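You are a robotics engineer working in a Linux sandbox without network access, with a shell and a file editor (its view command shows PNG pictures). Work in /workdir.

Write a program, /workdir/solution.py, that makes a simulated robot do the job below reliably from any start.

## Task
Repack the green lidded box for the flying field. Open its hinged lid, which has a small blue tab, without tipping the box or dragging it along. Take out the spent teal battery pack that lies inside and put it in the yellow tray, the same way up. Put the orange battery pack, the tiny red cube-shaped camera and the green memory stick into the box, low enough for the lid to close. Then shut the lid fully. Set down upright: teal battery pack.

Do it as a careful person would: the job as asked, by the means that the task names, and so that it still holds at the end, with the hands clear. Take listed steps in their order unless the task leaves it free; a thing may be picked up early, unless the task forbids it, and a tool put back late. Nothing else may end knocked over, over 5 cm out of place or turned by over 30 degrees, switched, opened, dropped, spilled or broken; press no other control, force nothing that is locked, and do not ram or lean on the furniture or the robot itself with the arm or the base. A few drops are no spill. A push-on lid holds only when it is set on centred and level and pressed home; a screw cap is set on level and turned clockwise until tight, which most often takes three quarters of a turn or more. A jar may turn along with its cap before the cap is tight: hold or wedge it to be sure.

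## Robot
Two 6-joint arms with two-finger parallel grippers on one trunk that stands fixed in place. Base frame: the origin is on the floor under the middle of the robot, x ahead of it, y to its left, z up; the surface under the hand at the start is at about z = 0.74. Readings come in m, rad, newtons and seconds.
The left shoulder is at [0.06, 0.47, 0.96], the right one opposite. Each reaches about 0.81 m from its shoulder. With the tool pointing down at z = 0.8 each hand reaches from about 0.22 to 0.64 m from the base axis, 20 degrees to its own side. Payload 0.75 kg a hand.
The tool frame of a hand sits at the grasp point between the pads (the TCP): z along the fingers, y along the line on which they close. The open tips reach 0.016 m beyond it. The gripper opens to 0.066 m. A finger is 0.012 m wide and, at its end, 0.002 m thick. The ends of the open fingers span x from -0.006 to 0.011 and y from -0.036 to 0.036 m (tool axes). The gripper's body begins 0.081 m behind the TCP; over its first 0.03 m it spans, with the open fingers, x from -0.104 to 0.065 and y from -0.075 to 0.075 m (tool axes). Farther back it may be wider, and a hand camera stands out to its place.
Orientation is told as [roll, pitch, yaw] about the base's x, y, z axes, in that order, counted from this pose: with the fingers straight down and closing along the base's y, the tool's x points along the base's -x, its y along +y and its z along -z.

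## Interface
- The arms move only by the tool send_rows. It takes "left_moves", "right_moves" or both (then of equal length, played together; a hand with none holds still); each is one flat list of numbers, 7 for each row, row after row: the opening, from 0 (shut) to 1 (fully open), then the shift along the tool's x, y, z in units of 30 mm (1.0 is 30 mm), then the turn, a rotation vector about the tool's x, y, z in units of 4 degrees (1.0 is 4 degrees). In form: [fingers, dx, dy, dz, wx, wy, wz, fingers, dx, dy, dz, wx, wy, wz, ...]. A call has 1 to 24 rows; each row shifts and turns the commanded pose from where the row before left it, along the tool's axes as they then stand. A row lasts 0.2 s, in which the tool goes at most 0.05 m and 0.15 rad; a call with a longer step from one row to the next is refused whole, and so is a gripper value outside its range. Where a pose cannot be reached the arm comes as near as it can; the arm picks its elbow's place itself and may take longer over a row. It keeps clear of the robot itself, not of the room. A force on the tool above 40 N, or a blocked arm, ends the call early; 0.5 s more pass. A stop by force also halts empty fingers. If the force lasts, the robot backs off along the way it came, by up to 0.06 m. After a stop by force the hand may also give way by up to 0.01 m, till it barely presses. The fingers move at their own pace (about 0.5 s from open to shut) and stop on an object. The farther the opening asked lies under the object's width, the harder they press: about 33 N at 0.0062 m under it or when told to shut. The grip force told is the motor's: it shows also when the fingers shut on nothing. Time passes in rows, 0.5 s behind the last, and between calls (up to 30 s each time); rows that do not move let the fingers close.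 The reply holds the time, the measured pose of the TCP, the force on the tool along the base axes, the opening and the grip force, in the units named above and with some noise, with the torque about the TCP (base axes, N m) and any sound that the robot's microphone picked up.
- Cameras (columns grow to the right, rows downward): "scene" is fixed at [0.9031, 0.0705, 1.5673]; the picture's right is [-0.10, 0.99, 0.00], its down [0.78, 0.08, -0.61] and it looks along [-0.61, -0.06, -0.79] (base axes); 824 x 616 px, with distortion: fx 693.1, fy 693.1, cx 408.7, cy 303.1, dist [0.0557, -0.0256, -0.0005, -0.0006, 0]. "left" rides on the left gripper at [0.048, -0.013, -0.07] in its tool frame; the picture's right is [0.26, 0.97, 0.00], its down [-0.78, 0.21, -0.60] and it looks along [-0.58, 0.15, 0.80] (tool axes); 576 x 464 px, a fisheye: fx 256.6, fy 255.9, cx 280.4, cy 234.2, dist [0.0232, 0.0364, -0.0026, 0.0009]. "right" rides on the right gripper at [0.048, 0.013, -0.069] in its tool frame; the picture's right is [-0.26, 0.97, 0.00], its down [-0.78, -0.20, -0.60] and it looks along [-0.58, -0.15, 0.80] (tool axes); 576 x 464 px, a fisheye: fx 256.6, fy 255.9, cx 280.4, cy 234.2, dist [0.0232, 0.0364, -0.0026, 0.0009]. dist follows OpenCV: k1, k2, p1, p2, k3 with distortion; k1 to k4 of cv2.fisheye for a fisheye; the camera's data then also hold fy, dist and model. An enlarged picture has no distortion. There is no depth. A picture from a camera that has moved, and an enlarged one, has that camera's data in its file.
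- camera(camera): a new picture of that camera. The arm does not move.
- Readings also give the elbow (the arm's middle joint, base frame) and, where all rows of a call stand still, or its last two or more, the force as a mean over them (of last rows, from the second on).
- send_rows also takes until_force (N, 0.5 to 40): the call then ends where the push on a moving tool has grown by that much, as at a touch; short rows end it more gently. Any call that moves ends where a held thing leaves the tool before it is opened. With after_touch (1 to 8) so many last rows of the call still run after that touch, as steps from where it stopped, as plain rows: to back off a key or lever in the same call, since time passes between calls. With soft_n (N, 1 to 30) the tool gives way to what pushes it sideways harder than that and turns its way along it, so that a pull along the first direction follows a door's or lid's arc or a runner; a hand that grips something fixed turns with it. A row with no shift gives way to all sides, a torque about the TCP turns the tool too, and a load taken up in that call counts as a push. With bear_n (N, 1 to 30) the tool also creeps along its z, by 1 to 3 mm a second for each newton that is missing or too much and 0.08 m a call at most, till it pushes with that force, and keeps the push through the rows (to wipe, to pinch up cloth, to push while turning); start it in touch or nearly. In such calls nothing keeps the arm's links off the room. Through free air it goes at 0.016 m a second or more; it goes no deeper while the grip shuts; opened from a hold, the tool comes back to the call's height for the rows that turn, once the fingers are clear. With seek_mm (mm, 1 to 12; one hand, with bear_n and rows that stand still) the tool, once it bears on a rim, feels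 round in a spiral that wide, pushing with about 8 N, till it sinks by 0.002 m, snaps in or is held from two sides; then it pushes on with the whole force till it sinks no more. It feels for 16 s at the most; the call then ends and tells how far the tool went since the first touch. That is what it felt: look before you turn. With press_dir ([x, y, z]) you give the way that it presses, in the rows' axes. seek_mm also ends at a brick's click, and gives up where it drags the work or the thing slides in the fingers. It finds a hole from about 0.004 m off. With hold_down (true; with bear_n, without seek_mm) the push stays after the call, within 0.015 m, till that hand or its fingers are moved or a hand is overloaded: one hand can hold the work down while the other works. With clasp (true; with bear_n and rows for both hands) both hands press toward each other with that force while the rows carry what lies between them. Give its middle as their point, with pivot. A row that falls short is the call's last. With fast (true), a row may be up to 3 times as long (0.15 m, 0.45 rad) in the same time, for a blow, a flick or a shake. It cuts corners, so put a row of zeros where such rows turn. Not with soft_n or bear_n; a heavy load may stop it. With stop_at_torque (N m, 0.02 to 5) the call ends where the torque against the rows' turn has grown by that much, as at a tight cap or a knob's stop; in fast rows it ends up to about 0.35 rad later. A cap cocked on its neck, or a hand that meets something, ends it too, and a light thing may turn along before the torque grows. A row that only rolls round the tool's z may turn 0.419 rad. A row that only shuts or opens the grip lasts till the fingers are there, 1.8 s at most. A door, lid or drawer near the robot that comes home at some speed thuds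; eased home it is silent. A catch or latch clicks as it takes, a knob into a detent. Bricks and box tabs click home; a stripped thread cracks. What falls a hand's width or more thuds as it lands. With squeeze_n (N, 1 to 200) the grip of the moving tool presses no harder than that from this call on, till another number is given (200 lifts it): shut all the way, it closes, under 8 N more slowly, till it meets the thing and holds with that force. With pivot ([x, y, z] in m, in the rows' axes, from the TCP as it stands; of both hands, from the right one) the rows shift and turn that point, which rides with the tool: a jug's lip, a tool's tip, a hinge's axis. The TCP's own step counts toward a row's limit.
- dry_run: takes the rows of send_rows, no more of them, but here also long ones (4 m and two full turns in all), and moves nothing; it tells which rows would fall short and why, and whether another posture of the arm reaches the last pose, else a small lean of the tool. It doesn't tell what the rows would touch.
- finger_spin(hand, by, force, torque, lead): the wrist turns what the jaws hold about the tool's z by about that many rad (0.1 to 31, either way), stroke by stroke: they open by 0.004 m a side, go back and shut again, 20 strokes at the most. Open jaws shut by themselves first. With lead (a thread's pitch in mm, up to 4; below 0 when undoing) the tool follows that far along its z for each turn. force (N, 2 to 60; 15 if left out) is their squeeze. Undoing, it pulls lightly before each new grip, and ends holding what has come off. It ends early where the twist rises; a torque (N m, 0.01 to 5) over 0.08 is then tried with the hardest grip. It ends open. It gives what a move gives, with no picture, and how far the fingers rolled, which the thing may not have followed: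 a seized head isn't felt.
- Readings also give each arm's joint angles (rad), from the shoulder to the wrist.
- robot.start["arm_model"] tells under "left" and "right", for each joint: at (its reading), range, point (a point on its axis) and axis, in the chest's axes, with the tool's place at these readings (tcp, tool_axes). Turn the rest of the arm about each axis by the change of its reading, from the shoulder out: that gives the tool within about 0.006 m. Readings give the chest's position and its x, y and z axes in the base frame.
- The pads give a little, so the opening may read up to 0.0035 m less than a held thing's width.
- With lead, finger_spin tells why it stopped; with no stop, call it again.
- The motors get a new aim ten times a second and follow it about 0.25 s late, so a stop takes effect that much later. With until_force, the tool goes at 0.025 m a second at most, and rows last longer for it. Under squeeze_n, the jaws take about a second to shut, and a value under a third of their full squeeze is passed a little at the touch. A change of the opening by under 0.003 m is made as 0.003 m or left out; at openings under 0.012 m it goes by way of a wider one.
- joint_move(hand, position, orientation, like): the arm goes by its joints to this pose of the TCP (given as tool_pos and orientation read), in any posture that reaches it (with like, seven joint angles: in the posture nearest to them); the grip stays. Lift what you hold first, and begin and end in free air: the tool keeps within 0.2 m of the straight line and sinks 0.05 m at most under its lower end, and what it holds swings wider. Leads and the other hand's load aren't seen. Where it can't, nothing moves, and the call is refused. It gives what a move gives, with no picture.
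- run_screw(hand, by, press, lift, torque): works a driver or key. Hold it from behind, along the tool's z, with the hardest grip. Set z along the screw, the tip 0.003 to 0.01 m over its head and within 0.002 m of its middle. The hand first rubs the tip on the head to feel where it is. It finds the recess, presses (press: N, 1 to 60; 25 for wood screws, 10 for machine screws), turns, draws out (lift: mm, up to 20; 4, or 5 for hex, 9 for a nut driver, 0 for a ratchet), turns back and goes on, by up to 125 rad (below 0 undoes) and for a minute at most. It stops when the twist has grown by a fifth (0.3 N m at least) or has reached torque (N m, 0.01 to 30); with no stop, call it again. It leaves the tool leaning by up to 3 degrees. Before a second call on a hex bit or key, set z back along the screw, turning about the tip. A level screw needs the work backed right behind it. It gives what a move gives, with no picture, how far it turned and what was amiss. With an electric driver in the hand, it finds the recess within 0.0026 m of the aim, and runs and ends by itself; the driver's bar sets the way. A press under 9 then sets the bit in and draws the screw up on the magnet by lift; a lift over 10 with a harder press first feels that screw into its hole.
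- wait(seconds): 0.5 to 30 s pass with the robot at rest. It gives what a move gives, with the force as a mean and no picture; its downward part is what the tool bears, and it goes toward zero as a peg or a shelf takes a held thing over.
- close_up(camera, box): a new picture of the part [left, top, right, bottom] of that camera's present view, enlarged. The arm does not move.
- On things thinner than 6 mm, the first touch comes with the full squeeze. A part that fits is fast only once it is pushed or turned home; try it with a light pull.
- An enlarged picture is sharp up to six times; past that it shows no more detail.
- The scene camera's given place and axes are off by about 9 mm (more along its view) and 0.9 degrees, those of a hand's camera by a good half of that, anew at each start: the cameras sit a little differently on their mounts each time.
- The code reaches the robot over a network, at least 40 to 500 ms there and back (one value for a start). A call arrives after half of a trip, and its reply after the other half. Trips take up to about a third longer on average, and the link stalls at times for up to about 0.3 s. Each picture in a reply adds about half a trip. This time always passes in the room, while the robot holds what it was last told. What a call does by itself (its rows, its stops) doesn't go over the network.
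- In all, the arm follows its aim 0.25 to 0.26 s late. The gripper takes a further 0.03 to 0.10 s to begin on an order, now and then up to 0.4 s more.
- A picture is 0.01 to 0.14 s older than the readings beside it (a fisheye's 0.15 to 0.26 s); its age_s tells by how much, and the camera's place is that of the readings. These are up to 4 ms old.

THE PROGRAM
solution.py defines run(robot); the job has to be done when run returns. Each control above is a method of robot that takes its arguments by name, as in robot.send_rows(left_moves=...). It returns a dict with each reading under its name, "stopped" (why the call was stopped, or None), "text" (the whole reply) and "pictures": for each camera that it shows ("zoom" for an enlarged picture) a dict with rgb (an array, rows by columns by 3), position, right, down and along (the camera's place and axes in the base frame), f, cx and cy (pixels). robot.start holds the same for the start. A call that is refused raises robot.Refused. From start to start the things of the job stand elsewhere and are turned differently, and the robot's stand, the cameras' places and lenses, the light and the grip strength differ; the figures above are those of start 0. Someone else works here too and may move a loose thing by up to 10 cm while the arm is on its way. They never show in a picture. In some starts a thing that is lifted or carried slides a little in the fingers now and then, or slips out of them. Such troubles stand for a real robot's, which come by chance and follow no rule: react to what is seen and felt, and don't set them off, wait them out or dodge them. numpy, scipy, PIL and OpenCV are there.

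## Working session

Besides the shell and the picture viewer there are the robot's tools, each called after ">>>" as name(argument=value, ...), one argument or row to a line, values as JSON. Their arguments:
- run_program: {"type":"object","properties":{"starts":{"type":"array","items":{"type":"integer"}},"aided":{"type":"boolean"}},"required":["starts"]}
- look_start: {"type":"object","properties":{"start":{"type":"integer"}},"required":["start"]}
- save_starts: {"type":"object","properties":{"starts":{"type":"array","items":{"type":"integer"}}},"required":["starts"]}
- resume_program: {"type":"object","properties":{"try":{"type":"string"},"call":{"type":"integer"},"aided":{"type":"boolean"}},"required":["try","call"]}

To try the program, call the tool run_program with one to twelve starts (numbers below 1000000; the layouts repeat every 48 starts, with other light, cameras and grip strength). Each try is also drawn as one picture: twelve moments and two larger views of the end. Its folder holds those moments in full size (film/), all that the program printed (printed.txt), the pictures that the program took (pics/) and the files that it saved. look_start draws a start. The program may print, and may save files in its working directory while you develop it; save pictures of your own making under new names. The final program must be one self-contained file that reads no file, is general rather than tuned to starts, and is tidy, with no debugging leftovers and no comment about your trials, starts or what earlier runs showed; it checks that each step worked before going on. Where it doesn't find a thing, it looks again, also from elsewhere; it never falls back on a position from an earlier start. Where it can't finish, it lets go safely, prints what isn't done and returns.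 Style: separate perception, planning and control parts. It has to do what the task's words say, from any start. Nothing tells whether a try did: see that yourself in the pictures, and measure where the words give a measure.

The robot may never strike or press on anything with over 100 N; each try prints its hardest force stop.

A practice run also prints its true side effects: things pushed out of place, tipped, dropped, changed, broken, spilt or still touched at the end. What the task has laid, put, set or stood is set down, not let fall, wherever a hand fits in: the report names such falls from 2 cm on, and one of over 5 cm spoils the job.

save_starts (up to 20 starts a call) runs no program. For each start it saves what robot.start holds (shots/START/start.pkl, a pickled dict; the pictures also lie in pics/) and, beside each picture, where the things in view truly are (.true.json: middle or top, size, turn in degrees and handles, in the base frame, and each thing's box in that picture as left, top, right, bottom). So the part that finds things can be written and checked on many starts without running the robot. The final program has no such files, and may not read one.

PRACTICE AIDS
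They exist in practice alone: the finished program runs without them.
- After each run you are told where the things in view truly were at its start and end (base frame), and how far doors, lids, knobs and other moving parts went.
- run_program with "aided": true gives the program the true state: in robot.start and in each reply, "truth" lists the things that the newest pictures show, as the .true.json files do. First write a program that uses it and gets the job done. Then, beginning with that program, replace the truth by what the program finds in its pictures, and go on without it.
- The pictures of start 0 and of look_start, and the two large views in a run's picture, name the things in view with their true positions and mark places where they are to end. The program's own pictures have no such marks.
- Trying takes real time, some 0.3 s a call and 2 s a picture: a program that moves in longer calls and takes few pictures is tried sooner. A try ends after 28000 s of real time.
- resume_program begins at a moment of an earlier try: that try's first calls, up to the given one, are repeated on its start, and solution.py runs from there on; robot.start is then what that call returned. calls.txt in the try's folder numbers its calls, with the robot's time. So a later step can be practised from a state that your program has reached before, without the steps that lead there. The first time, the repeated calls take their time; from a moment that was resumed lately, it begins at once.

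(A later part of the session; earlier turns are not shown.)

```bash
cd /workdir; cat src/e_task.py
```

```text
# ----------------------------------------------------------------------------
# The job
# ----------------------------------------------------------------------------

class Setback(Exception):
    """A step did not work; it may be tried anew from the state in which things now are."""


class Worker:
    """Looking and getting about."""

    def __init__(self, robot):
        self.models = [ArmModel(robot.start, side) for side in ("left", "right")]
        self.rig, self.world = Rig(robot, self.models), World(self.models)
        self.arms, self.held = self.rig.arms, None
        self.world.observe(robot.start["pictures"]["scene"])
        for arm in self.arms.values():
            self.world.observe(robot.start["pictures"][arm.side], arm.model, arm.q, arm.width)
        for arm in self.arms.values():
            self.rig.align(arm)

    def obstacles(self, parked=True):
        """What is in the way, with the other arm parked or where it is now."""
        things = {name: self.world[name] for name in self.world.floors}
        postures = {model: rest_joints(model) if parked else arm.q for model, arm in self.arms.items()}
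        return Obstacles(things, self.world.clutter, postures)

    def look(self, arm=None):
        """Take in a picture of this arm's camera, or of the scene camera; returns the names of what it showed."""
        if arm is None:
            return self.world.observe(self.rig.picture("scene"), held=self.held).found
        self.rig.hold(arm)
        return self.world.observe(self.rig.picture(arm.side), arm.model, arm.q, arm.width, self.held).found

    def follow(self, arm, path):
        if not self.rig.move({arm: path}):
            raise Setback(f"the {arm.side} arm was stopped")

    def glide(self, arm, path, step):
        """Follow a path at about this step a row."""
        self.follow(arm, np.vstack([joint_line(a, b, step) for a, b in zip([arm.goal, *path], path)]))

    def travel(self, arm, q, opening=None):
        """Go to q by a free way, with the fingers set to this opening on the way."""
        if not np.isfinite(q).all():
            raise Setback(f"that is out of the {arm.side} arm's reach")
        holding = self.held and self.held.model is arm.model
        opening = arm.opening if opening is None or holding else opening
        balls = self.held.balls if holding else np.vstack([hand_balls(arm.opening), hand_balls(opening)])
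        corners = route(self.obstacles(parked=False), arm.model, arm.goal, q, balls)
        if corners is None:
            self.follow(arm, arm.shifted(-0.04 * arm.model.pose(arm.goal)[1][:, 2]))
            raise Setback(f"no free way for the {arm.side} arm")
        arm.opening = opening
        legs = [joint_line(a, b, 0.02 if holding else 0.03) for a, b in zip([arm.goal, *corners], corners)]
        self.follow(arm, np.vstack([[*leg, leg[-1]] for leg in legs]))

    def park(self, arm):
        if np.any(abs(arm.goal - rest_joints(arm.model)) > 0.1):
            self.travel(arm, rest_joints(arm.model))

    def take_turn(self, model):
        """The arm of this model, once the other is out of its way."""
        for other, arm in self.arms.items():
            if other is not model:
                self.park(arm)
        return self.arms[model]

    def overview(self):
        """Look with the scene camera, with both arms out of its way."""
        for arm in self.arms.values():
            self.park(arm)
        return self.look()

    def view(self, model, target, distance):
        """Look at a point from about this distance with this arm, if it can."""
        for q in viewpoints(self.obstacles(), model, target, distance, self.arms[model].goal)[:1]:
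            arm = self.take_turn(model)
            self.travel(arm, q, OPEN_WIDTH)
            return self.look(arm)
        return []

    def nearest_first(self, spot):
        return sorted(self.models, key=lambda model: np.linalg.norm(spot - model.kin.shoulder))

    def find(self, name):
        """Unless a thing's place is known, look for it: from the scene camera, then all over the table."""
        if name in self.world or name in self.overview():
            return
        spots = [self.world[holder].origin for holder in ("box", "tray") if holder in self.world]
        spots += [np.array([x, y, TABLE_Z]) for y in (-0.2, 0.0, 0.2) for x in (0.28, 0.5)]
        for spot in spots:
            for model in self.nearest_first(spot):
                if name in self.view(model, spot, 0.27):
                    return
        raise Setback(f"the {name} is nowhere to be seen")

    def survey(self):
        """Let each arm look at the box from two places or more, which also shows how far its readings are off."""
        self.find("box")
        for model in self.models:
            for count, (offset, distance) in enumerate(((0.06, 0.34), (0.14, 0.24), (0.22, 0.2), (0.0, 0.22))):
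                if count < 2 or model not in self.world.fingers_seen:
                    middle = self.world["box"].origin
                    self.view(model, middle + offset * unit((model.kin.shoulder - middle) * [1, 1, 0]), distance)
        return True


class Catch:
    """Undoing the catch. With the box clamped between the hands, one fingertip of the front hand bears down in
    the seam under the lid, and the hand rolls about it till the other fingertip has lifted the tab."""

    DOWN_FORCE = 10.0

    def __init__(self, worker, front, rear):
        self.worker, self.rig, self.box = worker, worker.rig, worker.world["box"]
        self.front, self.rear = front, rear
        self.pry, self.stay = worker.arms[front.model], worker.arms[rear.model]

    def heights(self):
        """Of the fingertip at the seam and of the one under the tab."""
        return [self.box.local(self.pry.point(self.front.tip * [1, side, 1]))[2] for side in (1, -1)]

    def below_seam(self):
        pry = self.pry
        below = self.worker.world.below_seam(self.rig.picture(pry.side), pry.model, pry.q, self.front.tip)
        trace("below", round(below * 1e3, 1))
        return below

    def steered(self, q, rise=0.0, roll=0.0):
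        weights = np.diag([0.25, 1, 1]) @ self.box.axes.T
        return self.pry.model.steer(q, self.front.tip, rise * Z, self.front.end * roll, weights)

    def go(self, q, slow=1):
        done = self.rig.move({self.pry: [q], self.stay: [self.stay.goal]}, slow)
        trace("catch", self.box.local(self.pry.point(self.front.tip, q))[2].round(4) * 1e3, self.box.local(self.pry.point(self.front.tip)) * 1e3, round(self.heights()[1] * 1e3, 1), self.box.local(self.stay.point(self.rear.tip)) * 1e3, "A", self.box.local(self.pry.point(self.front.tip * [1, -1, 1]))[:2] * 1e3, "roll", round((self.pry.aim - self.pry.q)[5] * 30 / PRY_OPENING * self.front.end))
        if not done:
            raise Setback("an arm was stopped at the catch")

    def clamp(self, force, down=0.0):
        self.pry.push(force * self.box.axes @ self.front.inward - down * Z, self.front.tip)
        self.stay.push(force * self.box.axes @ self.rear.inward - down / 2 * Z, self.rear.tip)
        trace("clamp", force, down)
        self.go(self.pry.goal, slow=4)

    def find_seam(self):
        """Slide the fingertip up the wall till the picture shows it caught in the seam, and let the box down again."""
        start, rise, belows = self.pry.goal, 0.0, [self.below_seam()]
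        seam = self.heights()[0] + belows[0]
        while rise < 0.02:
            rise += 0.003 if belows[-1] > 0.003 else 0.0015
            self.go(self.steered(start, rise))
            belows.append(self.below_seam())
            lifted = self.heights()[0] + belows[-1] - seam
            if belows[-1] > 0.002:
                seam += lifted / 2
            caught = belows[-1] < 0.0015 and lifted > 0.0012 and belows[-2] - belows[-1] < 0.0006
            if caught or lifted > 0.004 or belows[-1] < -0.003:
                break
        self.go(self.steered(start, rise - max(lifted, 0.0) - 0.001))

    def prise(self):
        start, seam = self.pry.goal, self.heights()[0]
        for roll in np.arange(rad(5), 2 * PRY_ROLL, rad(2.5)):
            self.go(self.steered(start, roll=roll))
            pivot, lifter = self.heights()
            if abs(pivot - seam) > 0.005 or lifter > pivot:
                break

    def undo(self, squeeze):
        try:
            self.pry.push(np.zeros(3))
            self.go(self.steered(self.pry.goal, self.front.point[2] - self.heights()[0]))
            for force in (6, 12):
                self.clamp(force)
            self.find_seam()
            self.clamp(squeeze, self.DOWN_FORCE)
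            self.prise()
            for share in (0.4, 0.0):
                self.clamp(share * squeeze, share * self.DOWN_FORCE)
        finally:
            self.worker.world.disturb(LID_RESTING / 2)
            for arm in (self.pry, self.stay):
                arm.push(np.zeros(3))
            self.rig.move({self.pry: self.pry.shifted(self.box.axes @ [0, -0.03, 0.012], 0.006),
                           self.stay: self.stay.shifted(self.box.axes @ [0, 0.003, 0])})
        self.worker.follow(self.pry, self.pry.shifted(self.box.axes @ [0, -0.04, 0.04]))
        self.worker.look(self.pry)


class Lid:
    """Opening and shutting the box."""

    def __init__(self, worker):
        self.worker, self.rig, self.world = worker, worker.rig, worker.world
        self.squeeze = 25.0

    def angle(self):
        return self.world["box"].pose[3]

    def is_known(self):
        return self.world.lid_spread() < LID_KNOWN and (self.angle() > LID_DOWN or self.world.latched is not None)

    def is_shut(self):
        return self.angle() < LID_DOWN and self.world.latched

    def measure(self):
        """Look till it is known how far the lid stands open or, if it is down, whether its catch holds."""
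        worker = self.worker
        looks = [self.inspect if self.angle() < LID_DOWN else worker.look, worker.overview, self.inspect]
        looks += [lambda model=model: worker.view(model, self.world["box"].origin, 0.36) for model in worker.models]
        for look in looks:
            if not self.is_known():
                look()
        if not self.is_known():
            raise Setback("the lid cannot be made out")

    def inspect(self):
        """Look at the seam of the lid from the front."""
        worker = self.worker
        front, _, _ = catch_braces(worker.obstacles(), worker.models)
        arm = worker.take_turn(front.model)
        worker.travel(arm, front.approach(self.world["box"])[0], OPEN_WIDTH)
        self.world.set_lid(self.angle(), 0.2)
        worker.look(arm)

    def open_further(self):
        """One step towards the open lid; True if it is seen to be open."""
        self.measure()
        if self.angle() > LID_OPEN - rad(9):
            return True
        if self.is_shut():
            self.undo_catch()
        elif self.angle() < rad(35):
            self.lead(lifting_stroke(self.worker.obstacles(parked=False), self.worker.models), LID_HALF_OPEN)
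        else:
            self.push(LID_OPEN)
        return False

    def shut_further(self):
        """One step towards the shut lid; True if it is seen to be shut."""
        self.measure()
        if self.is_shut():
            return True
        self.push(LID_HALF_OPEN if self.angle() > LID_HALF_OPEN + rad(15) else 0.0)
        return False

    def place_braces(self):
        """Bring both hands close to their walls, looking on the way."""
        worker = self.worker
        *braces, cost = catch_braces(worker.obstacles(), worker.models)
        if not np.isfinite(cost):
            raise Setback("no room for the hands at the catch")
        planned = self.world["box"]
        for brace in braces:
            arm = worker.arms[brace.model]
            worker.travel(arm, brace.approach(self.world["box"])[0], brace.opening)
            for stage in (1, 2):
                worker.look(arm)
                box = self.world["box"]
                q = brace.approach(box)[stage]
                if np.linalg.norm(box.origin - planned.origin) > 0.02 or not np.isfinite(q).all():
                    raise Setback("the box has been moved")
                worker.glide(arm, [q], 0.012)
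                self.rig.settle(arm)
            arm.push(np.zeros(3))
            self.rig.hold(arm)
        return braces

    def undo_catch(self):
        catch = Catch(self.worker, *self.place_braces())
        squeeze, self.squeeze = self.squeeze, min(self.squeeze + 3, 31)
        catch.undo(squeeze)

    def push(self, target):
        stroke = pushing_stroke(self.worker.obstacles(), self.worker.models, target)
        if stroke.model:
            self.worker.take_turn(stroke.model)
        self.lead(stroke, target)

    def lead(self, stroke, target):
        worker = self.worker
        if stroke.path is None:
            raise Setback("no arm can get at the lid")
        arm = worker.arms[stroke.model]
        trace("stroke", arm.side, round(stroke.cost, 1), round(np.degrees(target)))
        worker.travel(arm, stroke.path[0], 0.0)
        self.rig.settle(arm)
        try:
            worker.glide(arm, stroke.path[1:-1], 0.007)
        finally:
            _, back, up = self.world["box"].local(arm.point(TIP)) - HINGE
            self.world.disturb(np.clip(np.arctan2(up, -back), *sorted([self.angle(), target])))
        trace("led", arm.lag(TIP) * 1e3)
        if target == 0:
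            self.press_home(arm)
        worker.glide(arm, stroke.path[-1:], 0.012)

    def press_home(self, arm):
        """Press on the lid, harder and harder, till the catch clicks."""
        for force in (8, 14, 20, 26, 31, 36):
            if "click" in self.rig.text:
                break
            arm.push(-force * Z, TIP)
            done = self.rig.hold(arm, 3)
            trace("press", force, self.world["box"].local(arm.point(TIP)) * 1e3)
            if not done:
                break
        arm.push(np.zeros(3))
        self.rig.hold(arm)


class Packer:
    """Moving the loose things."""

    def __init__(self, worker):
        self.worker, self.rig, self.world = worker, worker.rig, worker.world
        self.stage = None

    def is_home(self, name):
        floor = TRAY_FLOOR if name == "teal pack" else BOX_FLOOR
        return name in self.world and self.world[name].floor == TABLE_Z + floor

    def homes(self, name):
        """The spots at which a thing may end."""
        if name == "teal pack":
            return spots_in_tray(self.world["tray"])
        waiting = sum(other != name and not self.is_home(other) for other in NEW_THINGS)
        return spots_in_box(self.world["box"], name, waiting, [model.kin.shoulder for model in self.worker.models])

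    def bring_nearer(self, name):
        """Move a thing to its place, or to a spot on the way there; True if it is in its place."""
        worker = self.worker
        if not worker.held:
            worker.find("tray" if name == "teal pack" else "box")
            worker.find(name)
            if self.is_home(name):
                return True
            self.pick_up(best_transfer(worker.obstacles(), name, worker.models, lambda _: self.homes(name)))
        self.set_down()
        return self.is_home(name)

    def clear_way_for_lid(self, name):
        """Move a thing to a handy spot if the open lid would be in the way of taking it."""
        worker = self.worker
        if not worker.held:
            worker.find(name)
            transfer = early_transfer(worker.obstacles(), name, worker.models, lambda _: self.homes(name))
            if transfer.grasp is None:
                return True
            self.pick_up(transfer)
        self.set_down()
        return True

    def refit(self, grasp):
        """The same grasp on the thing as it is now known to lie."""
        for fresh in grasps(self.worker.obstacles(), grasp.name, grasp.model, like=grasp):
            if fresh.cost < grasp.cost + 6:
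                return fresh
        raise Setback(f"the {grasp.name} does not lie as planned")

    def pick_up(self, transfer):
        worker, grasp = self.worker, transfer.grasp
        if grasp is None:
            raise Setback("no way to move it")
        name, arm = grasp.name, worker.take_turn(grasp.model)
        trace("pick", name, arm.side, grasp.choice, round(grasp.cost, 1), round(transfer.cost, 1), transfer.staged)
        worker.travel(arm, grasp.path[-1], grasp.opening)
        if name not in worker.look(arm):
            self.world.forget(name)
            raise Setback(f"the {name} is not where it was")
        grasp = self.refit(grasp)
        worker.travel(arm, grasp.path[-1])
        near = len(grasp.path) // 2
        worker.glide(arm, grasp.path[:near - 1:-1], 0.012)
        self.rig.settle(arm)
        worker.look(arm)
        grasp = self.refit(grasp)
        if np.linalg.norm(arm.point(TIP, grasp.path[near]) - arm.point(TIP)) > 0.015:
            raise Setback(f"the {name} has been moved")
        worker.glide(arm, grasp.path[near::-1], 0.008)
        trace("down", arm.lag(TIP) * 1e3)
        if np.linalg.norm(arm.lag(TIP)) > 0.008:
            worker.glide(arm, grasp.path[1:], 0.012)
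            raise Setback(f"the fingers met something beside the {name}")
        self.rig.set_opening(arm, max(grasp.width - 0.009, 0.0))
        trace("shut", round(arm.width * 1e3, 1), arm.lag(TIP) * 1e3)
        self.world.forget(name)
        if not self.holds(arm, grasp):
            self.rig.set_opening(arm, grasp.opening)
            worker.glide(arm, grasp.path[1:], 0.012)
            raise Setback(f"the fingers missed the {name}")
        worker.held, self.stage = grasp, transfer.spots if transfer.staged else None
        worker.glide(arm, grasp.path[1:], 0.01)

    @staticmethod
    def holds(arm, grasp):
        return -0.005 < arm.width - grasp.width < 0.006

    def check_grip(self):
        """After a setback: is the thing still between the fingers?"""
        grasp = self.worker.held
        if grasp and not self.holds(self.worker.arms[grasp.model], grasp):
            self.worker.held = None

    def placing(self, grasp, anywhere):
        """The path up from where the held thing is best set down, and the floor there."""
        obstacles = self.worker.obstacles()
        choices = [] if anywhere else [self.stage or self.homes(grasp.name)]
        for spots in choices + [spots_on_table(obstacles, grasp.name, grasp.model.kin.shoulder)]:
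            for path, cost in placings(obstacles, grasp, spots):
                trace("placing", round(cost, 1), spots.floor)
                return path, spots.floor
        raise Setback(f"no place for the {grasp.name}")

    def set_down(self, anywhere=False):
        """Set the held thing down in its place or else on the table, and see where it then lies."""
        worker, grasp = self.worker, self.worker.held
        arm = worker.arms[grasp.model]
        worker.travel(arm, self.placing(grasp, anywhere)[0][-1])
        worker.look(arm)
        path, floor = self.placing(grasp, anywhere)
        worker.travel(arm, path[-1])
        self.rig.settle(arm)
        worker.glide(arm, path[::-1], 0.008)
        for _ in range(8):
            trace("touch", arm.lag(TIP) * 1e3, round(arm.width * 1e3, 1))
            if arm.lag(TIP)[2] > 0.0045:
                break
            worker.follow(arm, arm.shifted(-0.003 * Z))
        if not self.holds(arm, grasp):
            raise Setback(f"the {grasp.name} has slipped out")
        worker.follow(arm, arm.shifted((arm.lag(TIP)[2] - 0.002) * Z))
        self.rig.set_opening(arm, release_width(grasp))
        thing, worker.held = grasp.thing(arm.q, floor), None
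        self.world.expect(grasp.name, thing.pose, floor)
        worker.glide(arm, path[1:], 0.01)
        if not any(grasp.name in look() for look in (lambda: worker.look(arm), lambda: worker.view(arm.model, thing.origin, 0.24))):
            self.world.forget(grasp.name)
            raise Setback(f"the {grasp.name} is not where it was set down")

    def let_go(self):
        """Set down whatever is still held."""
        if self.worker.held:
            self.set_down(anywhere=True)
        return True


class Job:
    """The steps in their order. Each is repeated till it finds its goal reached."""

    TRIES = 9

    def __init__(self, robot):
        self.worker = Worker(robot)
        self.lid, self.packer = Lid(self.worker), Packer(self.worker)

    def persist(self, step, *arguments):
        for _ in range(self.TRIES):
            try:
                if step(*arguments):
                    return True
            except Exception as setback:
                print("Setback:", setback)
                trace("SETBACK", setback, "" if isinstance(setback, Setback) else _tb.format_exc())
                self.packer.check_grip()
        return False

    def all_packed(self):
        """Look over the table once more, and put right what is not in its place."""
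        self.worker.overview()
        return all(self.packer.bring_nearer(name) for name in ("teal pack", *NEW_THINGS))

    def hands_clear(self):
        self.worker.overview()
        return True

    def do(self):
        """Returns the steps that are not done."""
        lid, packer = self.lid, self.packer
        steps = [("finding the box", self.worker.survey),
                 *((f"getting at the {name}", packer.clear_way_for_lid, name) for name in NEW_THINGS),
                 ("opening the lid", lid.open_further),
                 ("putting the teal pack in the tray", packer.bring_nearer, "teal pack"),
                 *((f"putting the {name} in the box", packer.bring_nearer, name) for name in NEW_THINGS),
                 ("checking the contents", self.all_packed),
                 ("shutting the lid", lid.shut_further)]
        while steps and self.persist(*steps[0][1:]):
            steps.pop(0)
        self.persist(packer.let_go)
        self.persist(self.hands_clear)
        return [step[0] for step in steps]


def run(robot):
    undone = Job(robot).do()
    print("Not done: " + "; ".join(undone) if undone else "The box is repacked and shut.")
```

```bash
cd /workdir; cat src/a_geometry.py; sed -n 1,330p src/b_perception.py
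```

```text
import copy

import cv2
import numpy as np
from scipy import ndimage
from scipy.spatial.transform import Rotation

# ----------------------------------------------------------------------------
# Geometry
# ----------------------------------------------------------------------------

X, Y, Z = np.eye(3)
DOWN = np.diag([-1.0, 1.0, -1.0])
rad = np.radians


def unit(v):
    v = np.asarray(v, float)
    return v / (np.linalg.norm(v, axis=-1, keepdims=True) + 1e-12)


def turn(vector):
    """Rotation matrix of a rotation vector."""
    return Rotation.from_rotvec(np.asarray(vector, float)).as_matrix()


def turn_vector(matrix):
    return Rotation.from_matrix(matrix).as_rotvec()


def about(axis, angle):
    """Rotation matrices about the base axis number `axis`, for any array of angles."""
    angle = np.asarray(angle, float)
    i, j = (axis + 1) % 3, (axis + 2) % 3
    m = np.zeros(angle.shape + (3, 3))
    m[..., axis, axis] = 1.0
    m[..., i, i] = m[..., j, j] = np.cos(angle)
    m[..., j, i] = np.sin(angle)
    m[..., i, j] = -m[..., j, i]
    return m


def rot_x(angle):
    return about(0, angle)


def rot_y(angle):
    return about(1, angle)


def rot_z(angle):
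    return about(2, angle)


def wrap(angle, period=2 * np.pi):
    return (angle + period / 2) % period - period / 2


def frame(z_axis, y_hint):
    """Tool axes with the given z and a y as near to the hint as can be."""
    z = unit(z_axis)
    y = unit(y_hint - z * (z @ y_hint))
    return np.column_stack([np.cross(y, z), y, z])


def block(low, high):
    """The corners of an upright block."""
    return np.array([[x, y, z] for x in (low[0], high[0]) for y in (low[1], high[1]) for z in (low[2], high[2])])


def rounded(half_x, half_y, radius, z):
    """The corners of a level rectangle with rounded corners."""
    return np.array([[sx * (half_x - radius * (1 - np.cos(a))), sy * (half_y - radius * (1 - np.sin(a))), z]
                     for sx in (-1, 1) for sy in (-1, 1) for a in np.linspace(0, np.pi / 2, 4)])


def grid(*choices):
    """All combinations of the choices, as one flat array for each."""
    return [values.ravel() for values in np.meshgrid(*choices, indexing="ij")]


class Kinematics:
    """Nominal model of one arm. Joints: waist, shoulder, elbow, forearm roll, wrist pitch, wrist roll."""

    REAL = [0, 1, 3, 4, 5, 6]

    def __init__(self, start, side):
        model = start["arm_model"][side]
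        mirror = np.sign(model["axis"][0][2])
        self.signs = np.array([mirror, 1, 1, mirror, 1, mirror])
        shoulder, elbow, wrist = (np.array(model["point"][i]) for i in (1, 3, 5))
        self.shoulder = shoulder + start["chest position"]
        self.upper = np.linalg.norm(elbow - shoulder)
        self.fore = np.linalg.norm(wrist - elbow)
        self.hand = np.linalg.norm(np.array(model["tcp"]) - wrist)
        heading = rot_z(mirror * model["at"][0]) @ X
        self.crook = np.arctan2((elbow - shoulder) @ heading, (elbow - shoulder)[2]) - model["at"][1]
        self.low, self.high = np.array(model["range"], float)[self.REAL].T

    def from_reading(self, angles):
        return np.array(angles)[self.REAL] * self.signs

    def to_reading(self, q):
        return [float(v) for v in np.insert(q * self.signs, 2, 0.0)]

    def links(self, q):
        """Elbow, wrist, TCP, tool axes and joint axes, for any array of joint vectors."""
        q = np.asarray(q, float)
        waist = rot_z(q[..., 0])
        elbow = self.shoulder + self.upper * (waist @ rot_y(q[..., 1] + self.crook))[..., 2]
        fore = waist @ rot_y(q[..., 1] + q[..., 2]) @ rot_z(q[..., 3])
        wrist = elbow + self.fore * fore[..., 2]
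        tool = fore @ rot_y(q[..., 4]) @ rot_z(q[..., 5])
        axes = np.stack([waist[..., 2], waist[..., 1], waist[..., 1], fore[..., 2], fore[..., 1], tool[..., 2]], -2)
        return elbow, wrist, wrist + self.hand * tool[..., 2], tool, axes

    def pose(self, q):
        return self.links(q)[2:4]

    def jacobian(self, q):
        elbow, wrist, tcp, _, axes = self.links(q)
        pivots = np.array([self.shoulder, self.shoulder, elbow, wrist, wrist, wrist])
        return np.vstack([np.cross(axes, tcp - pivots).T, axes.T])

    def weight(self, q):
        """Rough torque (N m) of the arm's own weight about each joint."""
        elbow, wrist, _, tool, axes = self.links(q)
        hand = wrist + 0.08 * tool[..., 2] - 0.01 * tool[..., 0]
        masses = [(1, 0.8, (self.shoulder + elbow) / 2), (2, 0.8, (elbow + wrist) / 2), (5, 0.9, hand)]
        pivots = [self.shoulder, self.shoulder, elbow, wrist, wrist, wrist]
        torque = np.zeros(np.shape(q))
        for i in range(1, 6):
            lever = sum(mass * (centre - pivots[i]) for last, mass, centre in masses if last >= i)
            torque[..., i] = 9.8 * (lever[..., 0] * axes[..., i, 1] - lever[..., 1] * axes[..., i, 0])
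        return torque

    def solve(self, position, tool):
        """Elbow-up, wrist-down joint vectors for any array of poses; NaN where out of reach."""
        reach = position - self.hand * tool[..., 2] - self.shoulder
        cosine = ((reach ** 2).sum(-1) - self.upper ** 2 - self.fore ** 2) / (2 * self.upper * self.fore)
        bend = np.arccos(np.where(abs(cosine) <= 1, cosine, np.nan))
        waist = np.arctan2(reach[..., 1], reach[..., 0])
        lift = np.arctan2(np.hypot(reach[..., 0], reach[..., 1]), reach[..., 2])
        lift = lift - np.arctan2(self.fore * np.sin(bend), self.upper + self.fore * cosine)
        m = np.swapaxes(rot_z(waist) @ rot_y(lift + bend), -1, -2) @ tool
        return np.stack([waist, lift - self.crook, bend + self.crook, np.arctan2(m[..., 1, 2], m[..., 0, 2]),
                         np.arccos(np.clip(m[..., 2, 2], -1, 1)), np.arctan2(m[..., 2, 1], -m[..., 2, 0])], -1)


class ArmModel:
    """Where an arm truly is at given joint readings, by the errors that the pictures have shown so far."""

    OFFSET, FLEX, BASE, CAMERA = slice(0, 6), slice(6, 12), slice(12, 15), slice(15, 21)
    SPREAD = np.r_[[0.04] * 6, [0.006] * 6, [0.003] * 3, [0.0045] * 3, [0.007] * 3]

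    def __init__(self, start, side):
        self.side, self.kin = side, Kinematics(start, side)
        self.errors = np.zeros(len(self.SPREAD))

    def joints(self, reply):
        """The joint readings, sharpened by the steadier reading of the tool's pose."""
        q = self.kin.from_reading(reply[self.side + "_joint angles"])
        position, tool = self.kin.pose(q)
        told = Rotation.from_euler("xyz", reply[self.side + "_orientation"]).as_matrix() @ DOWN
        miss = np.r_[reply[self.side + "_tool_pos"] - position, turn_vector(told @ tool.T)]
        jac = self.kin.jacobian(q)
        return q + jac.T @ np.linalg.solve(jac @ jac.T + np.diag([0.01] * 3 + [0.1] * 3), miss)

    def bend(self, q):
        return self.errors[self.OFFSET] + self.errors[self.FLEX] * self.kin.weight(q)

    def links(self, q):
        """Elbow, wrist, TCP and tool axes, for any array of joint readings."""
        elbow, wrist, tcp, tool, _ = self.kin.links(q + self.bend(q))
        base = self.errors[self.BASE]
        return elbow + base, wrist + base, tcp + base, tool

    def pose(self, q):
        return self.links(q)[2:]

    def solve(self, position, tool):
        """Joint readings at which the tool has these poses; NaN where the arm cannot take one."""
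        q = self.kin.solve(position - self.errors[self.BASE], tool)
        q = q - self.bend(q)
        within = np.all((q > self.kin.low + 0.04) & (q < self.kin.high - 0.04), -1) & (q[..., 4] > 0.15)
        return np.where(within[..., None], q, np.nan)

    def through(self, positions, tools):
        """Joint path through a run of poses, or None if the arm cannot follow them smoothly."""
        path = self.solve(positions, tools)
        return path if np.isfinite(path).all() and np.all(abs(np.diff(path, axis=0)) < 0.7) else None

    def line(self, q, position, tool=None, step=0.02):
        """Joint path from q on which the tool goes straight to a pose, or None if the arm cannot follow."""
        begin, axes = self.pose(q)
        swing = np.zeros(3) if tool is None else turn_vector(tool @ axes.T)
        count = int(max(np.linalg.norm(position - begin), 0.2 * np.linalg.norm(swing)) / step - 1e-6) + 1
        shares = np.arange(1, count + 1)[:, None] / count
        path = self.through(begin + shares * (position - begin), turn(shares * swing) @ axes)
        return path if path is not None and np.all(abs(path[0] - q) < 0.7) else None

    def steer(self, q, tip, shift, roll, weights):
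        """Joints at which the wrist has rolled and a point of the tool is shifted, as nearly as the weights ask.
        The shoulder and the elbow, whose friction is great, stay as they are."""
        light, change = [0, 3, 4], np.r_[np.zeros(5), roll]
        position, tool = self.pose(q)
        target = position + tool @ tip + shift
        for _ in range(4):
            (position, tool), jac = self.pose(q + change), self.kin.jacobian(q + change)[:, light]
            slopes = weights @ (jac[:3] + np.cross(jac[3:].T, tool @ tip).T)
            miss = weights @ (target - position - tool @ tip) + slopes @ change[light]
            change[light] = np.linalg.solve(slopes.T @ slopes + 5e-4 * np.eye(3), slopes.T @ miss)
        return q + change


# ----------------------------------------------------------------------------
# Perception
# ----------------------------------------------------------------------------

TABLE_Z = 0.74
BOX_HALF = np.array([0.12, 0.08])
BOX_HEIGHT, BOX_FLOOR, TRAY_FLOOR = 0.07, 0.004, 0.002
HINGE = np.array([0.0, 0.081, 0.071])
TAB = np.array([0.0, -0.086, 0.073])
LID_EDGE, PLUG_AREA = 0.0068, 1.4e-4
LID_RESTING, LID_DOWN, LID_KNOWN = rad(2.6), rad(7), rad(2)


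class Part:
    """A convex piece of a thing. One with a `facing` is a face that shows only from that side."""

    def __init__(self, corners, hinged=False, facing=None):
        self.corners, self.hinged, self.facing = corners, hinged, facing
        self.low, self.high = corners.min(0), corners.max(0)

    def outline(self, eye):
        """The corners on the outline as seen from `eye`, in turn, or None."""
        toward = np.clip(eye, self.low, self.high) - eye
        if not toward.any() or (self.facing is not None and unit(toward) @ self.facing > -0.05):
            return None
        flat = (self.corners - eye) @ frame(toward, np.roll(toward, 1) + [0.3, -0.2, 0.1])
        order = cv2.convexHull((flat[:, :2] / flat[:, 2:]).astype(np.float32), returnPoints=False)
        return self.corners[order[:, 0]] if len(order) > 2 else None


class Shape:
    """The coloured part of a thing, with its origin under its middle; `size` is that of the whole thing."""

    def __init__(self, colour, size, parts, symmetry=np.pi, mark=None, capped=False, slack=0.0008):
        self.colour, self.size, self.parts = colour, np.array(size), parts
        self.symmetry, self.mark, self.capped, self.slack = symmetry, mark, capped, slack
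        self.convex = not any(part.hinged for part in parts)


def pack_shape(colour, height):
    x, y = 0.0315, 0.017
    faces = [Part(block([-x, -y, height], [x, y, height]), facing=Z)]
    faces += [Part(block([-x, s * y, 0.001], [x, s * y, height]), facing=s * Y) for s in (-1, 1)]
    return Shape(colour, (0.074, 0.035, height), faces, capped=True)


def finger_parts(width, whole=False):
    """The ends of both fingers, or the whole fingers, in the tool frame."""
    sections = [(0.016, -0.0011, 0.0089, -0.0009, 0.0004), (-0.024, -0.0147, 0.0177, 0.0024, 0.0161)]
    sections += [(-0.062, -0.03, 0.024, 0.002, 0.03)] * whole
    corners = np.vstack([block([x0, y0 + width / 2, z], [x1, y1 + width / 2, z]) for z, x0, x1, y0, y1 in sections])
    return [Part(corners * [1, s, 1]) for s in (-1, 1)]


def in_hand(parts):
    return Placed(Shape("dark", (0, 0, 0), parts), np.zeros(4), 0.0)


SHAPES = {
    "box": Shape("green", (0.24, 0.16, 0.074), [
        Part(np.vstack([rounded(0.1186, 0.0786, 0.0104, 0.0), rounded(0.12, 0.08, 0.0104, BOX_HEIGHT)])),
        Part(block([-0.12, -0.161, 0.0], [0.12, 0.0, 0.0025]), hinged=True)],
        mark=("teal", block(TAB - [0.008, 0.001, 0], TAB + [0.008, 0.001, 0.002])), slack=0.0002),
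    "tray": Shape("yellow", (0.12, 0.10, 0.02), [
        Part(np.vstack([rounded(0.058, 0.048, 0.008, 0.0), rounded(0.06, 0.05, 0.008, 0.02)]))]),
    "orange pack": pack_shape("orange", 0.038),
    "teal pack": pack_shape("teal", 0.044),
    "stick": Shape("green", (0.061, 0.017, 0.008), [
        Part(np.vstack([rounded(0.0185, 0.0085, 0.002, z) for z in (0.001, 0.007)]))]),
    "camera": Shape("red", (0.041, 0.019, 0.019), [
        Part(np.vstack([rounded(0.0095, 0.0095, 0.002, z) for z in (0.001, 0.018)]))],
        symmetry=np.pi / 2, mark=("dark", block([0.014, -0.003, 0.01], [0.017, 0.003, 0.014]))),
}
NEW_THINGS = ("orange pack", "camera", "stick")


class Placed:
    """A shape at a pose: x, y, yaw and the angle of the lid, if it has one."""

    def __init__(self, shape, pose, floor=TABLE_Z):
        self.shape, self.pose, self.floor = shape, np.array(pose, float), floor
        self.origin, self.axes = np.array([pose[0], pose[1], floor]), rot_z(pose[2])
        self.hinge, self.lid_axes = self.origin + self.axes @ HINGE, self.axes @ rot_x(-pose[3])

    def point(self, local):
        return self.origin + np.asarray(local, float) @ self.axes.T

    def lid_point(self, local):
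        """Where the point that has these box coordinates when the lid is shut is now."""
        return self.hinge + (np.asarray(local, float) - HINGE) @ self.lid_axes.T

    def local(self, points):
        return (points - self.origin) @ self.axes

    def covers(self, point):
        return bool(np.all(abs(self.local(point)[:2]) < self.shape.size[:2] / 2))

    def outlines(self, eye):
        for part in self.shape.parts:
            origin, axes = (self.hinge, self.lid_axes) if part.hinged else (self.origin, self.axes)
            corners = part.outline((eye - origin) @ axes)
            if corners is not None:
                yield origin + corners @ axes.T, part.hinged

    def outline_points(self, eye, spacing):
        return np.vstack([np.linspace(a, b, int(np.linalg.norm(b - a) / spacing) + 1, endpoint=False)
                          for corners, _ in self.outlines(eye) for a, b in zip(corners, np.roll(corners, -1, 0))])

    def misses(self, eye, rays):
        """For each ray: its angle outside the outline, how far off the outline is there, and the angle's
        derivatives by a shift and a turn of the camera and by the pose."""
        miss, hinged = np.full(len(rays), 1.0), np.zeros(len(rays))
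        normal, start, edge = np.tile(np.eye(3)[:, None], (1, len(rays), 1))
        for corners, on_lid in self.outlines(eye):
            starts, edges = corners - eye, np.roll(corners, -1, 0) - corners
            normals = unit(np.cross(edges, starts))
            angles = rays @ normals.T
            nearer = angles.max(1) < miss
            k = angles.argmax(1)[nearer]
            miss[nearer], hinged[nearer] = angles.max(1)[nearer], on_lid
            normal[nearer], start[nearer], edge[nearer] = normals[k], starts[k], edges[k]
        across = np.cross(rays, edge)
        depth = (np.cross(start, edge) * across).sum(1) / ((across ** 2).sum(1) + 1e-15)
        depth = np.clip(depth, *np.sort([np.linalg.norm(p, axis=1) for p in (start, start + edge)], 0) * [[0.4], [1]])
        spot, pull = eye + rays * depth[:, None], normal / depth[:, None]
        by_yaw = np.cross(pull, spot - self.origin)[:, 2]
        by_lid = np.cross(spot - self.hinge, pull) @ self.axes[:, 0] * hinged
        return miss, depth, np.column_stack([pull, np.cross(rays, normal), -pull[:, :2], by_yaw, by_lid])


class Picture:
    """A white-balanced picture with its colour masks and its camera's place and lens."""

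    HUES = {"red": (-22, 8, 0.36), "orange": (8, 30, 0.36), "yellow": (36, 66, 0.4),
            "green": (92, 162, 0.24), "teal": (172, 215, 0.2)}

    def __init__(self, data):
        u, _, vt = np.linalg.svd(np.column_stack([data["right"], data["down"], data["along"]]))
        self.eye, self.axes = np.array(data["position"], float), u @ vt
        self.focal, self.centre = np.array([data["f"], data["fy"]]), np.array([data["cx"], data["cy"]])
        self.matrix = np.array([[data["f"], 0, data["cx"]], [0, data["fy"], data["cy"]], [0, 0, 1]])
        self.dist, self.fisheye = np.array(data["dist"], float), data["model"] == "fisheye"
        rgb = cv2.GaussianBlur(data["rgb"].astype(np.float32), (0, 0), 0.8)
        top = rgb.max(2)
        grey = top - rgb.min(2) < 0.25 * top
        self.rgb = rgb / np.median(rgb[grey & (top >= np.percentile(top[grey], 80))], 0)
        hue, saturation, self.value = cv2.split(cv2.cvtColor(self.rgb, cv2.COLOR_RGB2HSV))
        chroma = saturation * self.value
        self.masks = {name: ((hue - low) % 360 < high - low) & (chroma > np.clip(least * self.value, 0.05, least / 2))
                      for name, (low, high, least) in self.HUES.items()}
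        self.masks["dark"] = (chroma < 0.06) & (self.value < 0.33)
        pale = (saturation < 0.24) & (chroma < 0.1) & (self.value > 0.33)
        _, labels, stats, _ = cv2.connectedComponentsWithStats(pale.astype(np.uint8))
        self.masks["table"] = pale & (stats[labels, cv2.CC_STAT_AREA] > 2500)
        self.masks["metal"] = pale & ~self.masks["table"]
        rows, columns = np.indices(top.shape)
        self.usable = np.pad(np.ones(np.subtract(top.shape, 12), bool), 6)
        if self.fisheye:
            self.usable &= np.hypot(columns - self.centre[0], rows - self.centre[1]) < 1.06 * self.focal[0]

    def in_frame(self, origin, axes):
        """The same picture with its camera's place given in another frame."""
        other = copy.copy(self)
        other.eye, other.axes = (self.eye - origin) @ axes, axes.T @ self.axes
        return other

    def fisheye_radius(self, angle):
        return angle * np.polyval([*self.dist[::-1], 1.0], angle ** 2)

    def rays(self, pixels):
        pixels = np.asarray(pixels, float).reshape(-1, 2)
        if not self.fisheye:
            flat = cv2.undistortPoints(pixels[:, None], self.matrix, self.dist)[:, 0]
            return unit(np.c_[flat, np.ones(len(flat))]) @ self.axes.T
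        flat, table = (pixels - self.centre) / self.focal, np.linspace(0, 1.5, 150)
        angle = np.interp(np.linalg.norm(flat, axis=1), self.fisheye_radius(table), table)
        return np.c_[unit(flat) * np.sin(angle)[:, None], np.cos(angle)] @ self.axes.T

    def pixels(self, points):
        local = (np.reshape(points, (-1, 3)) - self.eye) @ self.axes
        angle = np.arctan2(np.hypot(local[:, 0], local[:, 1]), local[:, 2])
        if self.fisheye:
            return unit(local[:, :2]) * self.fisheye_radius(np.minimum(angle, 1.8))[:, None] * self.focal + self.centre
        radius = np.tan(np.minimum(angle, 0.9))
        radius *= np.polyval([*self.dist[[4, 1, 0]], 1.0], radius ** 2)
        return unit(local[:, :2]) * radius[:, None] * self.focal + self.centre

    def on_level(self, pixels, z):
        rays = self.rays(pixels)
        return self.eye + rays * ((z - self.eye[2]) / np.minimum(rays[:, 2:], -1e-3))

    def sample(self, image, pixels):
        """The image's values at these pixels; zero outside the picture."""
        column, row = np.moveaxis(np.clip(np.rint(pixels).astype(int), 0, np.array(image.shape[::-1]) - 1), -1, 0)
        return image[row, column] * self.usable[row, column]

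    def gaps(self, rim, points):
        """How many pixels each of an array of points lies from the nearest pixel of a rim."""
        blank = np.ones(self.value.shape, np.uint8)
        blank[tuple(np.rint(rim).astype(int).T[::-1])] = 0
        distance = cv2.distanceTransform(blank, cv2.DIST_L2, 3)
        return self.sample(distance, self.pixels(points)).reshape(points.shape[:-1])

    def shows(self, mask, points):
        """The share of these points that fall on the mask."""
        return self.sample(self.masks[mask], self.pixels(points)).mean()

    def silhouette(self, placed, grown=0):
        image = np.zeros(self.value.shape, np.uint8)
        for corners, _ in placed.outlines(self.eye):
            rim = np.linspace(corners, np.roll(corners, -1, 0), 8, endpoint=False, axis=1)
            cv2.fillPoly(image, [np.rint(self.pixels(rim) * 8).astype(np.int32)], 1, shift=3)
        return cv2.dilate(image, disc(grown)) > 0

    def patches(self, mask, shape):
        """The patches of a mask that are on the table and about large enough to be this shape, with their middles."""
        gap = 2 + int(shape.capped * 0.005 * self.focal[0] / max(self.eye[2] - TABLE_Z, 0.1))
        closed = cv2.morphologyEx((mask & self.usable).astype(np.uint8), cv2.MORPH_CLOSE, disc(gap))
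        _, labels, stats, middles = cv2.connectedComponentsWithStats(closed)
        chosen = []
        for label in 1 + np.argsort(-stats[1:, cv2.CC_STAT_AREA])[:6]:
            spot = self.on_level(middles[label], TABLE_Z + shape.size[2])[0]
            area = stats[label, cv2.CC_STAT_AREA] * (np.linalg.norm(spot - self.eye) / self.focal[0]) ** 2
            grazing = shape.convex and unit(self.eye - spot)[2] < 0.35
            if 0.04 < area / shape.size[:2].prod() < 5 and Clutter.spans(spot) and not grazing:
                chosen.append(label)
        if chosen and not shape.convex:
            return [(np.isin(labels, chosen), np.average(middles[chosen], 0, stats[chosen, cv2.CC_STAT_AREA]))]
        return [(labels == label, middles[label]) for label in chosen]

    def rim(self, mask, backdrop, convex=False, most=500):
        """Points on the mask's border, to a part of a pixel, where one of the backdrops lies beyond it."""
        contours = cv2.findContours(mask.astype(np.uint8), cv2.RETR_EXTERNAL, cv2.CHAIN_APPROX_NONE)[0]
        points = np.vstack(contours)[:, 0]
        points = points[::len(points) // most + 1]
        if convex:
            depth = cv2.distanceTransform(hull(mask).astype(np.uint8), cv2.DIST_L2, 3)
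            points = points[depth[points[:, 1], points[:, 0]] < 2.1 + 0.06 * depth.max()]
        slopes = np.gradient(cv2.GaussianBlur(mask.astype(np.float32), (0, 0), 2.0))
        outward = -unit(np.column_stack([slope[points[:, 1], points[:, 0]] for slope in slopes[::-1]]))
        steps = np.arange(-2.5, 3.1, 0.5)
        across = (points[:, None] + outward[:, None] * steps[:, None]).astype(np.float32)
        profile = cv2.remap(self.rgb, across[..., 0], across[..., 1], cv2.INTER_LINEAR)
        inner, change = profile[:, :1], profile[:, -1:] - profile[:, :1]
        passed = np.clip(((profile - inner) * change).sum(2) / ((change ** 2).sum(2) + 1e-9), 0, 1)
        border = points + outward * (steps[-1] + 0.25 - 0.5 * passed.sum(1))[:, None]
        beyond = np.any([self.masks[name] for name in backdrop], 0)
        return border[self.sample(beyond, across[:, -1]) & self.sample(beyond, points + 4.5 * outward)]


def disc(radius):
    return cv2.getStructuringElement(cv2.MORPH_ELLIPSE, (2 * radius + 1,) * 2)


def hull(mask):
    image = np.zeros(mask.shape, np.uint8)
    return cv2.fillConvexPoly(image, cv2.convexHull(cv2.findNonZero(mask.astype(np.uint8))), 1) > 0


class Fit:
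    """A shape's pose and the camera's error (shift, turn), fitted together to the rays along the shape's outline."""

    def __init__(self, placed, eye, rays, pixel, camera_spread, pose_spread, first_shift=np.zeros(3)):
        prior = np.zeros((10, 10))
        prior[:6, :6], prior[6:, 6:] = np.linalg.inv(camera_spread), np.diag(np.power(pose_spread, -2.0))
        start, change = placed.pose, np.r_[first_shift, np.zeros(7)]
        for reach in (30, 20, 12, 8, 5, 3, 2, 2, 1.5, 1.5, 1.5):
            miss, depth, slopes = placed.misses(eye + change[:3], rays @ turn(change[3:6]).T)
            noise = np.hypot(0.6 * pixel, 0.0004 / depth)
            weight = min(0.25, 24 / len(rays)) / noise ** 2 / (1 + (miss / (reach * noise)) ** 2) ** 2
            information = slopes.T @ (weight[:, None] * slopes) + prior
            change -= np.linalg.solve(information, slopes.T @ (weight * miss) + prior @ change)
            placed = Placed(placed.shape, start + change[6:], placed.floor)
        self.placed, self.camera, self.spread = placed, change[:6], np.linalg.inv(information)
        self.agreement = np.mean(abs(miss) < 2.5 * noise)
        self.strain = change[:6] @ prior[:6, :6] @ change[:6]
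        self.score, self.filled, self.whole, self.marked = 0.0, 0.0, 0.0, False


class World:
    """Kalman filter over the poses of the things and the errors of the cameras and arms."""

    SCENE, SHAKE = slice(0, 6), slice(6, 12)
    SCENE_SPREAD = np.r_[[0.008] * 3, [0.012] * 3]
    SHAKE_SPREAD = np.r_[[0.0007] * 3, [0.0025] * 3]

    def __init__(self, models):
        spreads = [self.SCENE_SPREAD, self.SHAKE_SPREAD] + [model.SPREAD for model in models]
        spreads += [np.ones(4)] * (len(SHAPES) + 1)
        ends = np.cumsum([len(spread) for spread in spreads])
        slots = [slice(begin, end) for begin, end in zip(ends[1:], ends[2:])]
        self.slots = dict(zip([*models, *SHAPES, "sighting"], slots))
        self.mean, self.spread = np.zeros(ends[-1]), np.diag(np.concatenate(spreads) ** 2)
        for model in models:
            model.errors = self.mean[self.slots[model]]
        self.floors, self.fingers_seen, self.latched = {}, set(), True
        self.clutter = Clutter()

    def __contains__(self, name):
        return name in self.floors

    def __getitem__(self, name):
        return Placed(SHAPES[name], self.mean[self.slots[name]], self.floors[name])

    def forget(self, name):
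        self.floors.pop(name, None)

    def reset(self, slot, mean, spread):
        self.spread[slot], self.spread[:, slot] = 0.0, 0.0
        self.mean[slot], self.spread[slot, slot] = mean, np.diag(np.square(spread))

    def expect(self, name, pose, floor):
        """The robot has just put a thing about here."""
        self.floors[name] = floor
        self.reset(self.slots[name], pose, [0.005, 0.005, 0.1, 1e-3])

    def disturb(self, lid):
        """The robot has touched the box, and should have left its lid at about this angle."""
        slot = self.slots["box"]
        self.spread[slot, slot] += np.diag(np.square([0.004, 0.004, 0.03, 0.0]))
        self.set_lid(lid, 0.2)
        self.latched = None

    def set_lid(self, angle, spread):
        end = self.slots["box"].stop
        self.reset(slice(end - 1, end), angle, [spread])

    def floor_under(self, picture, pixel, height):
```

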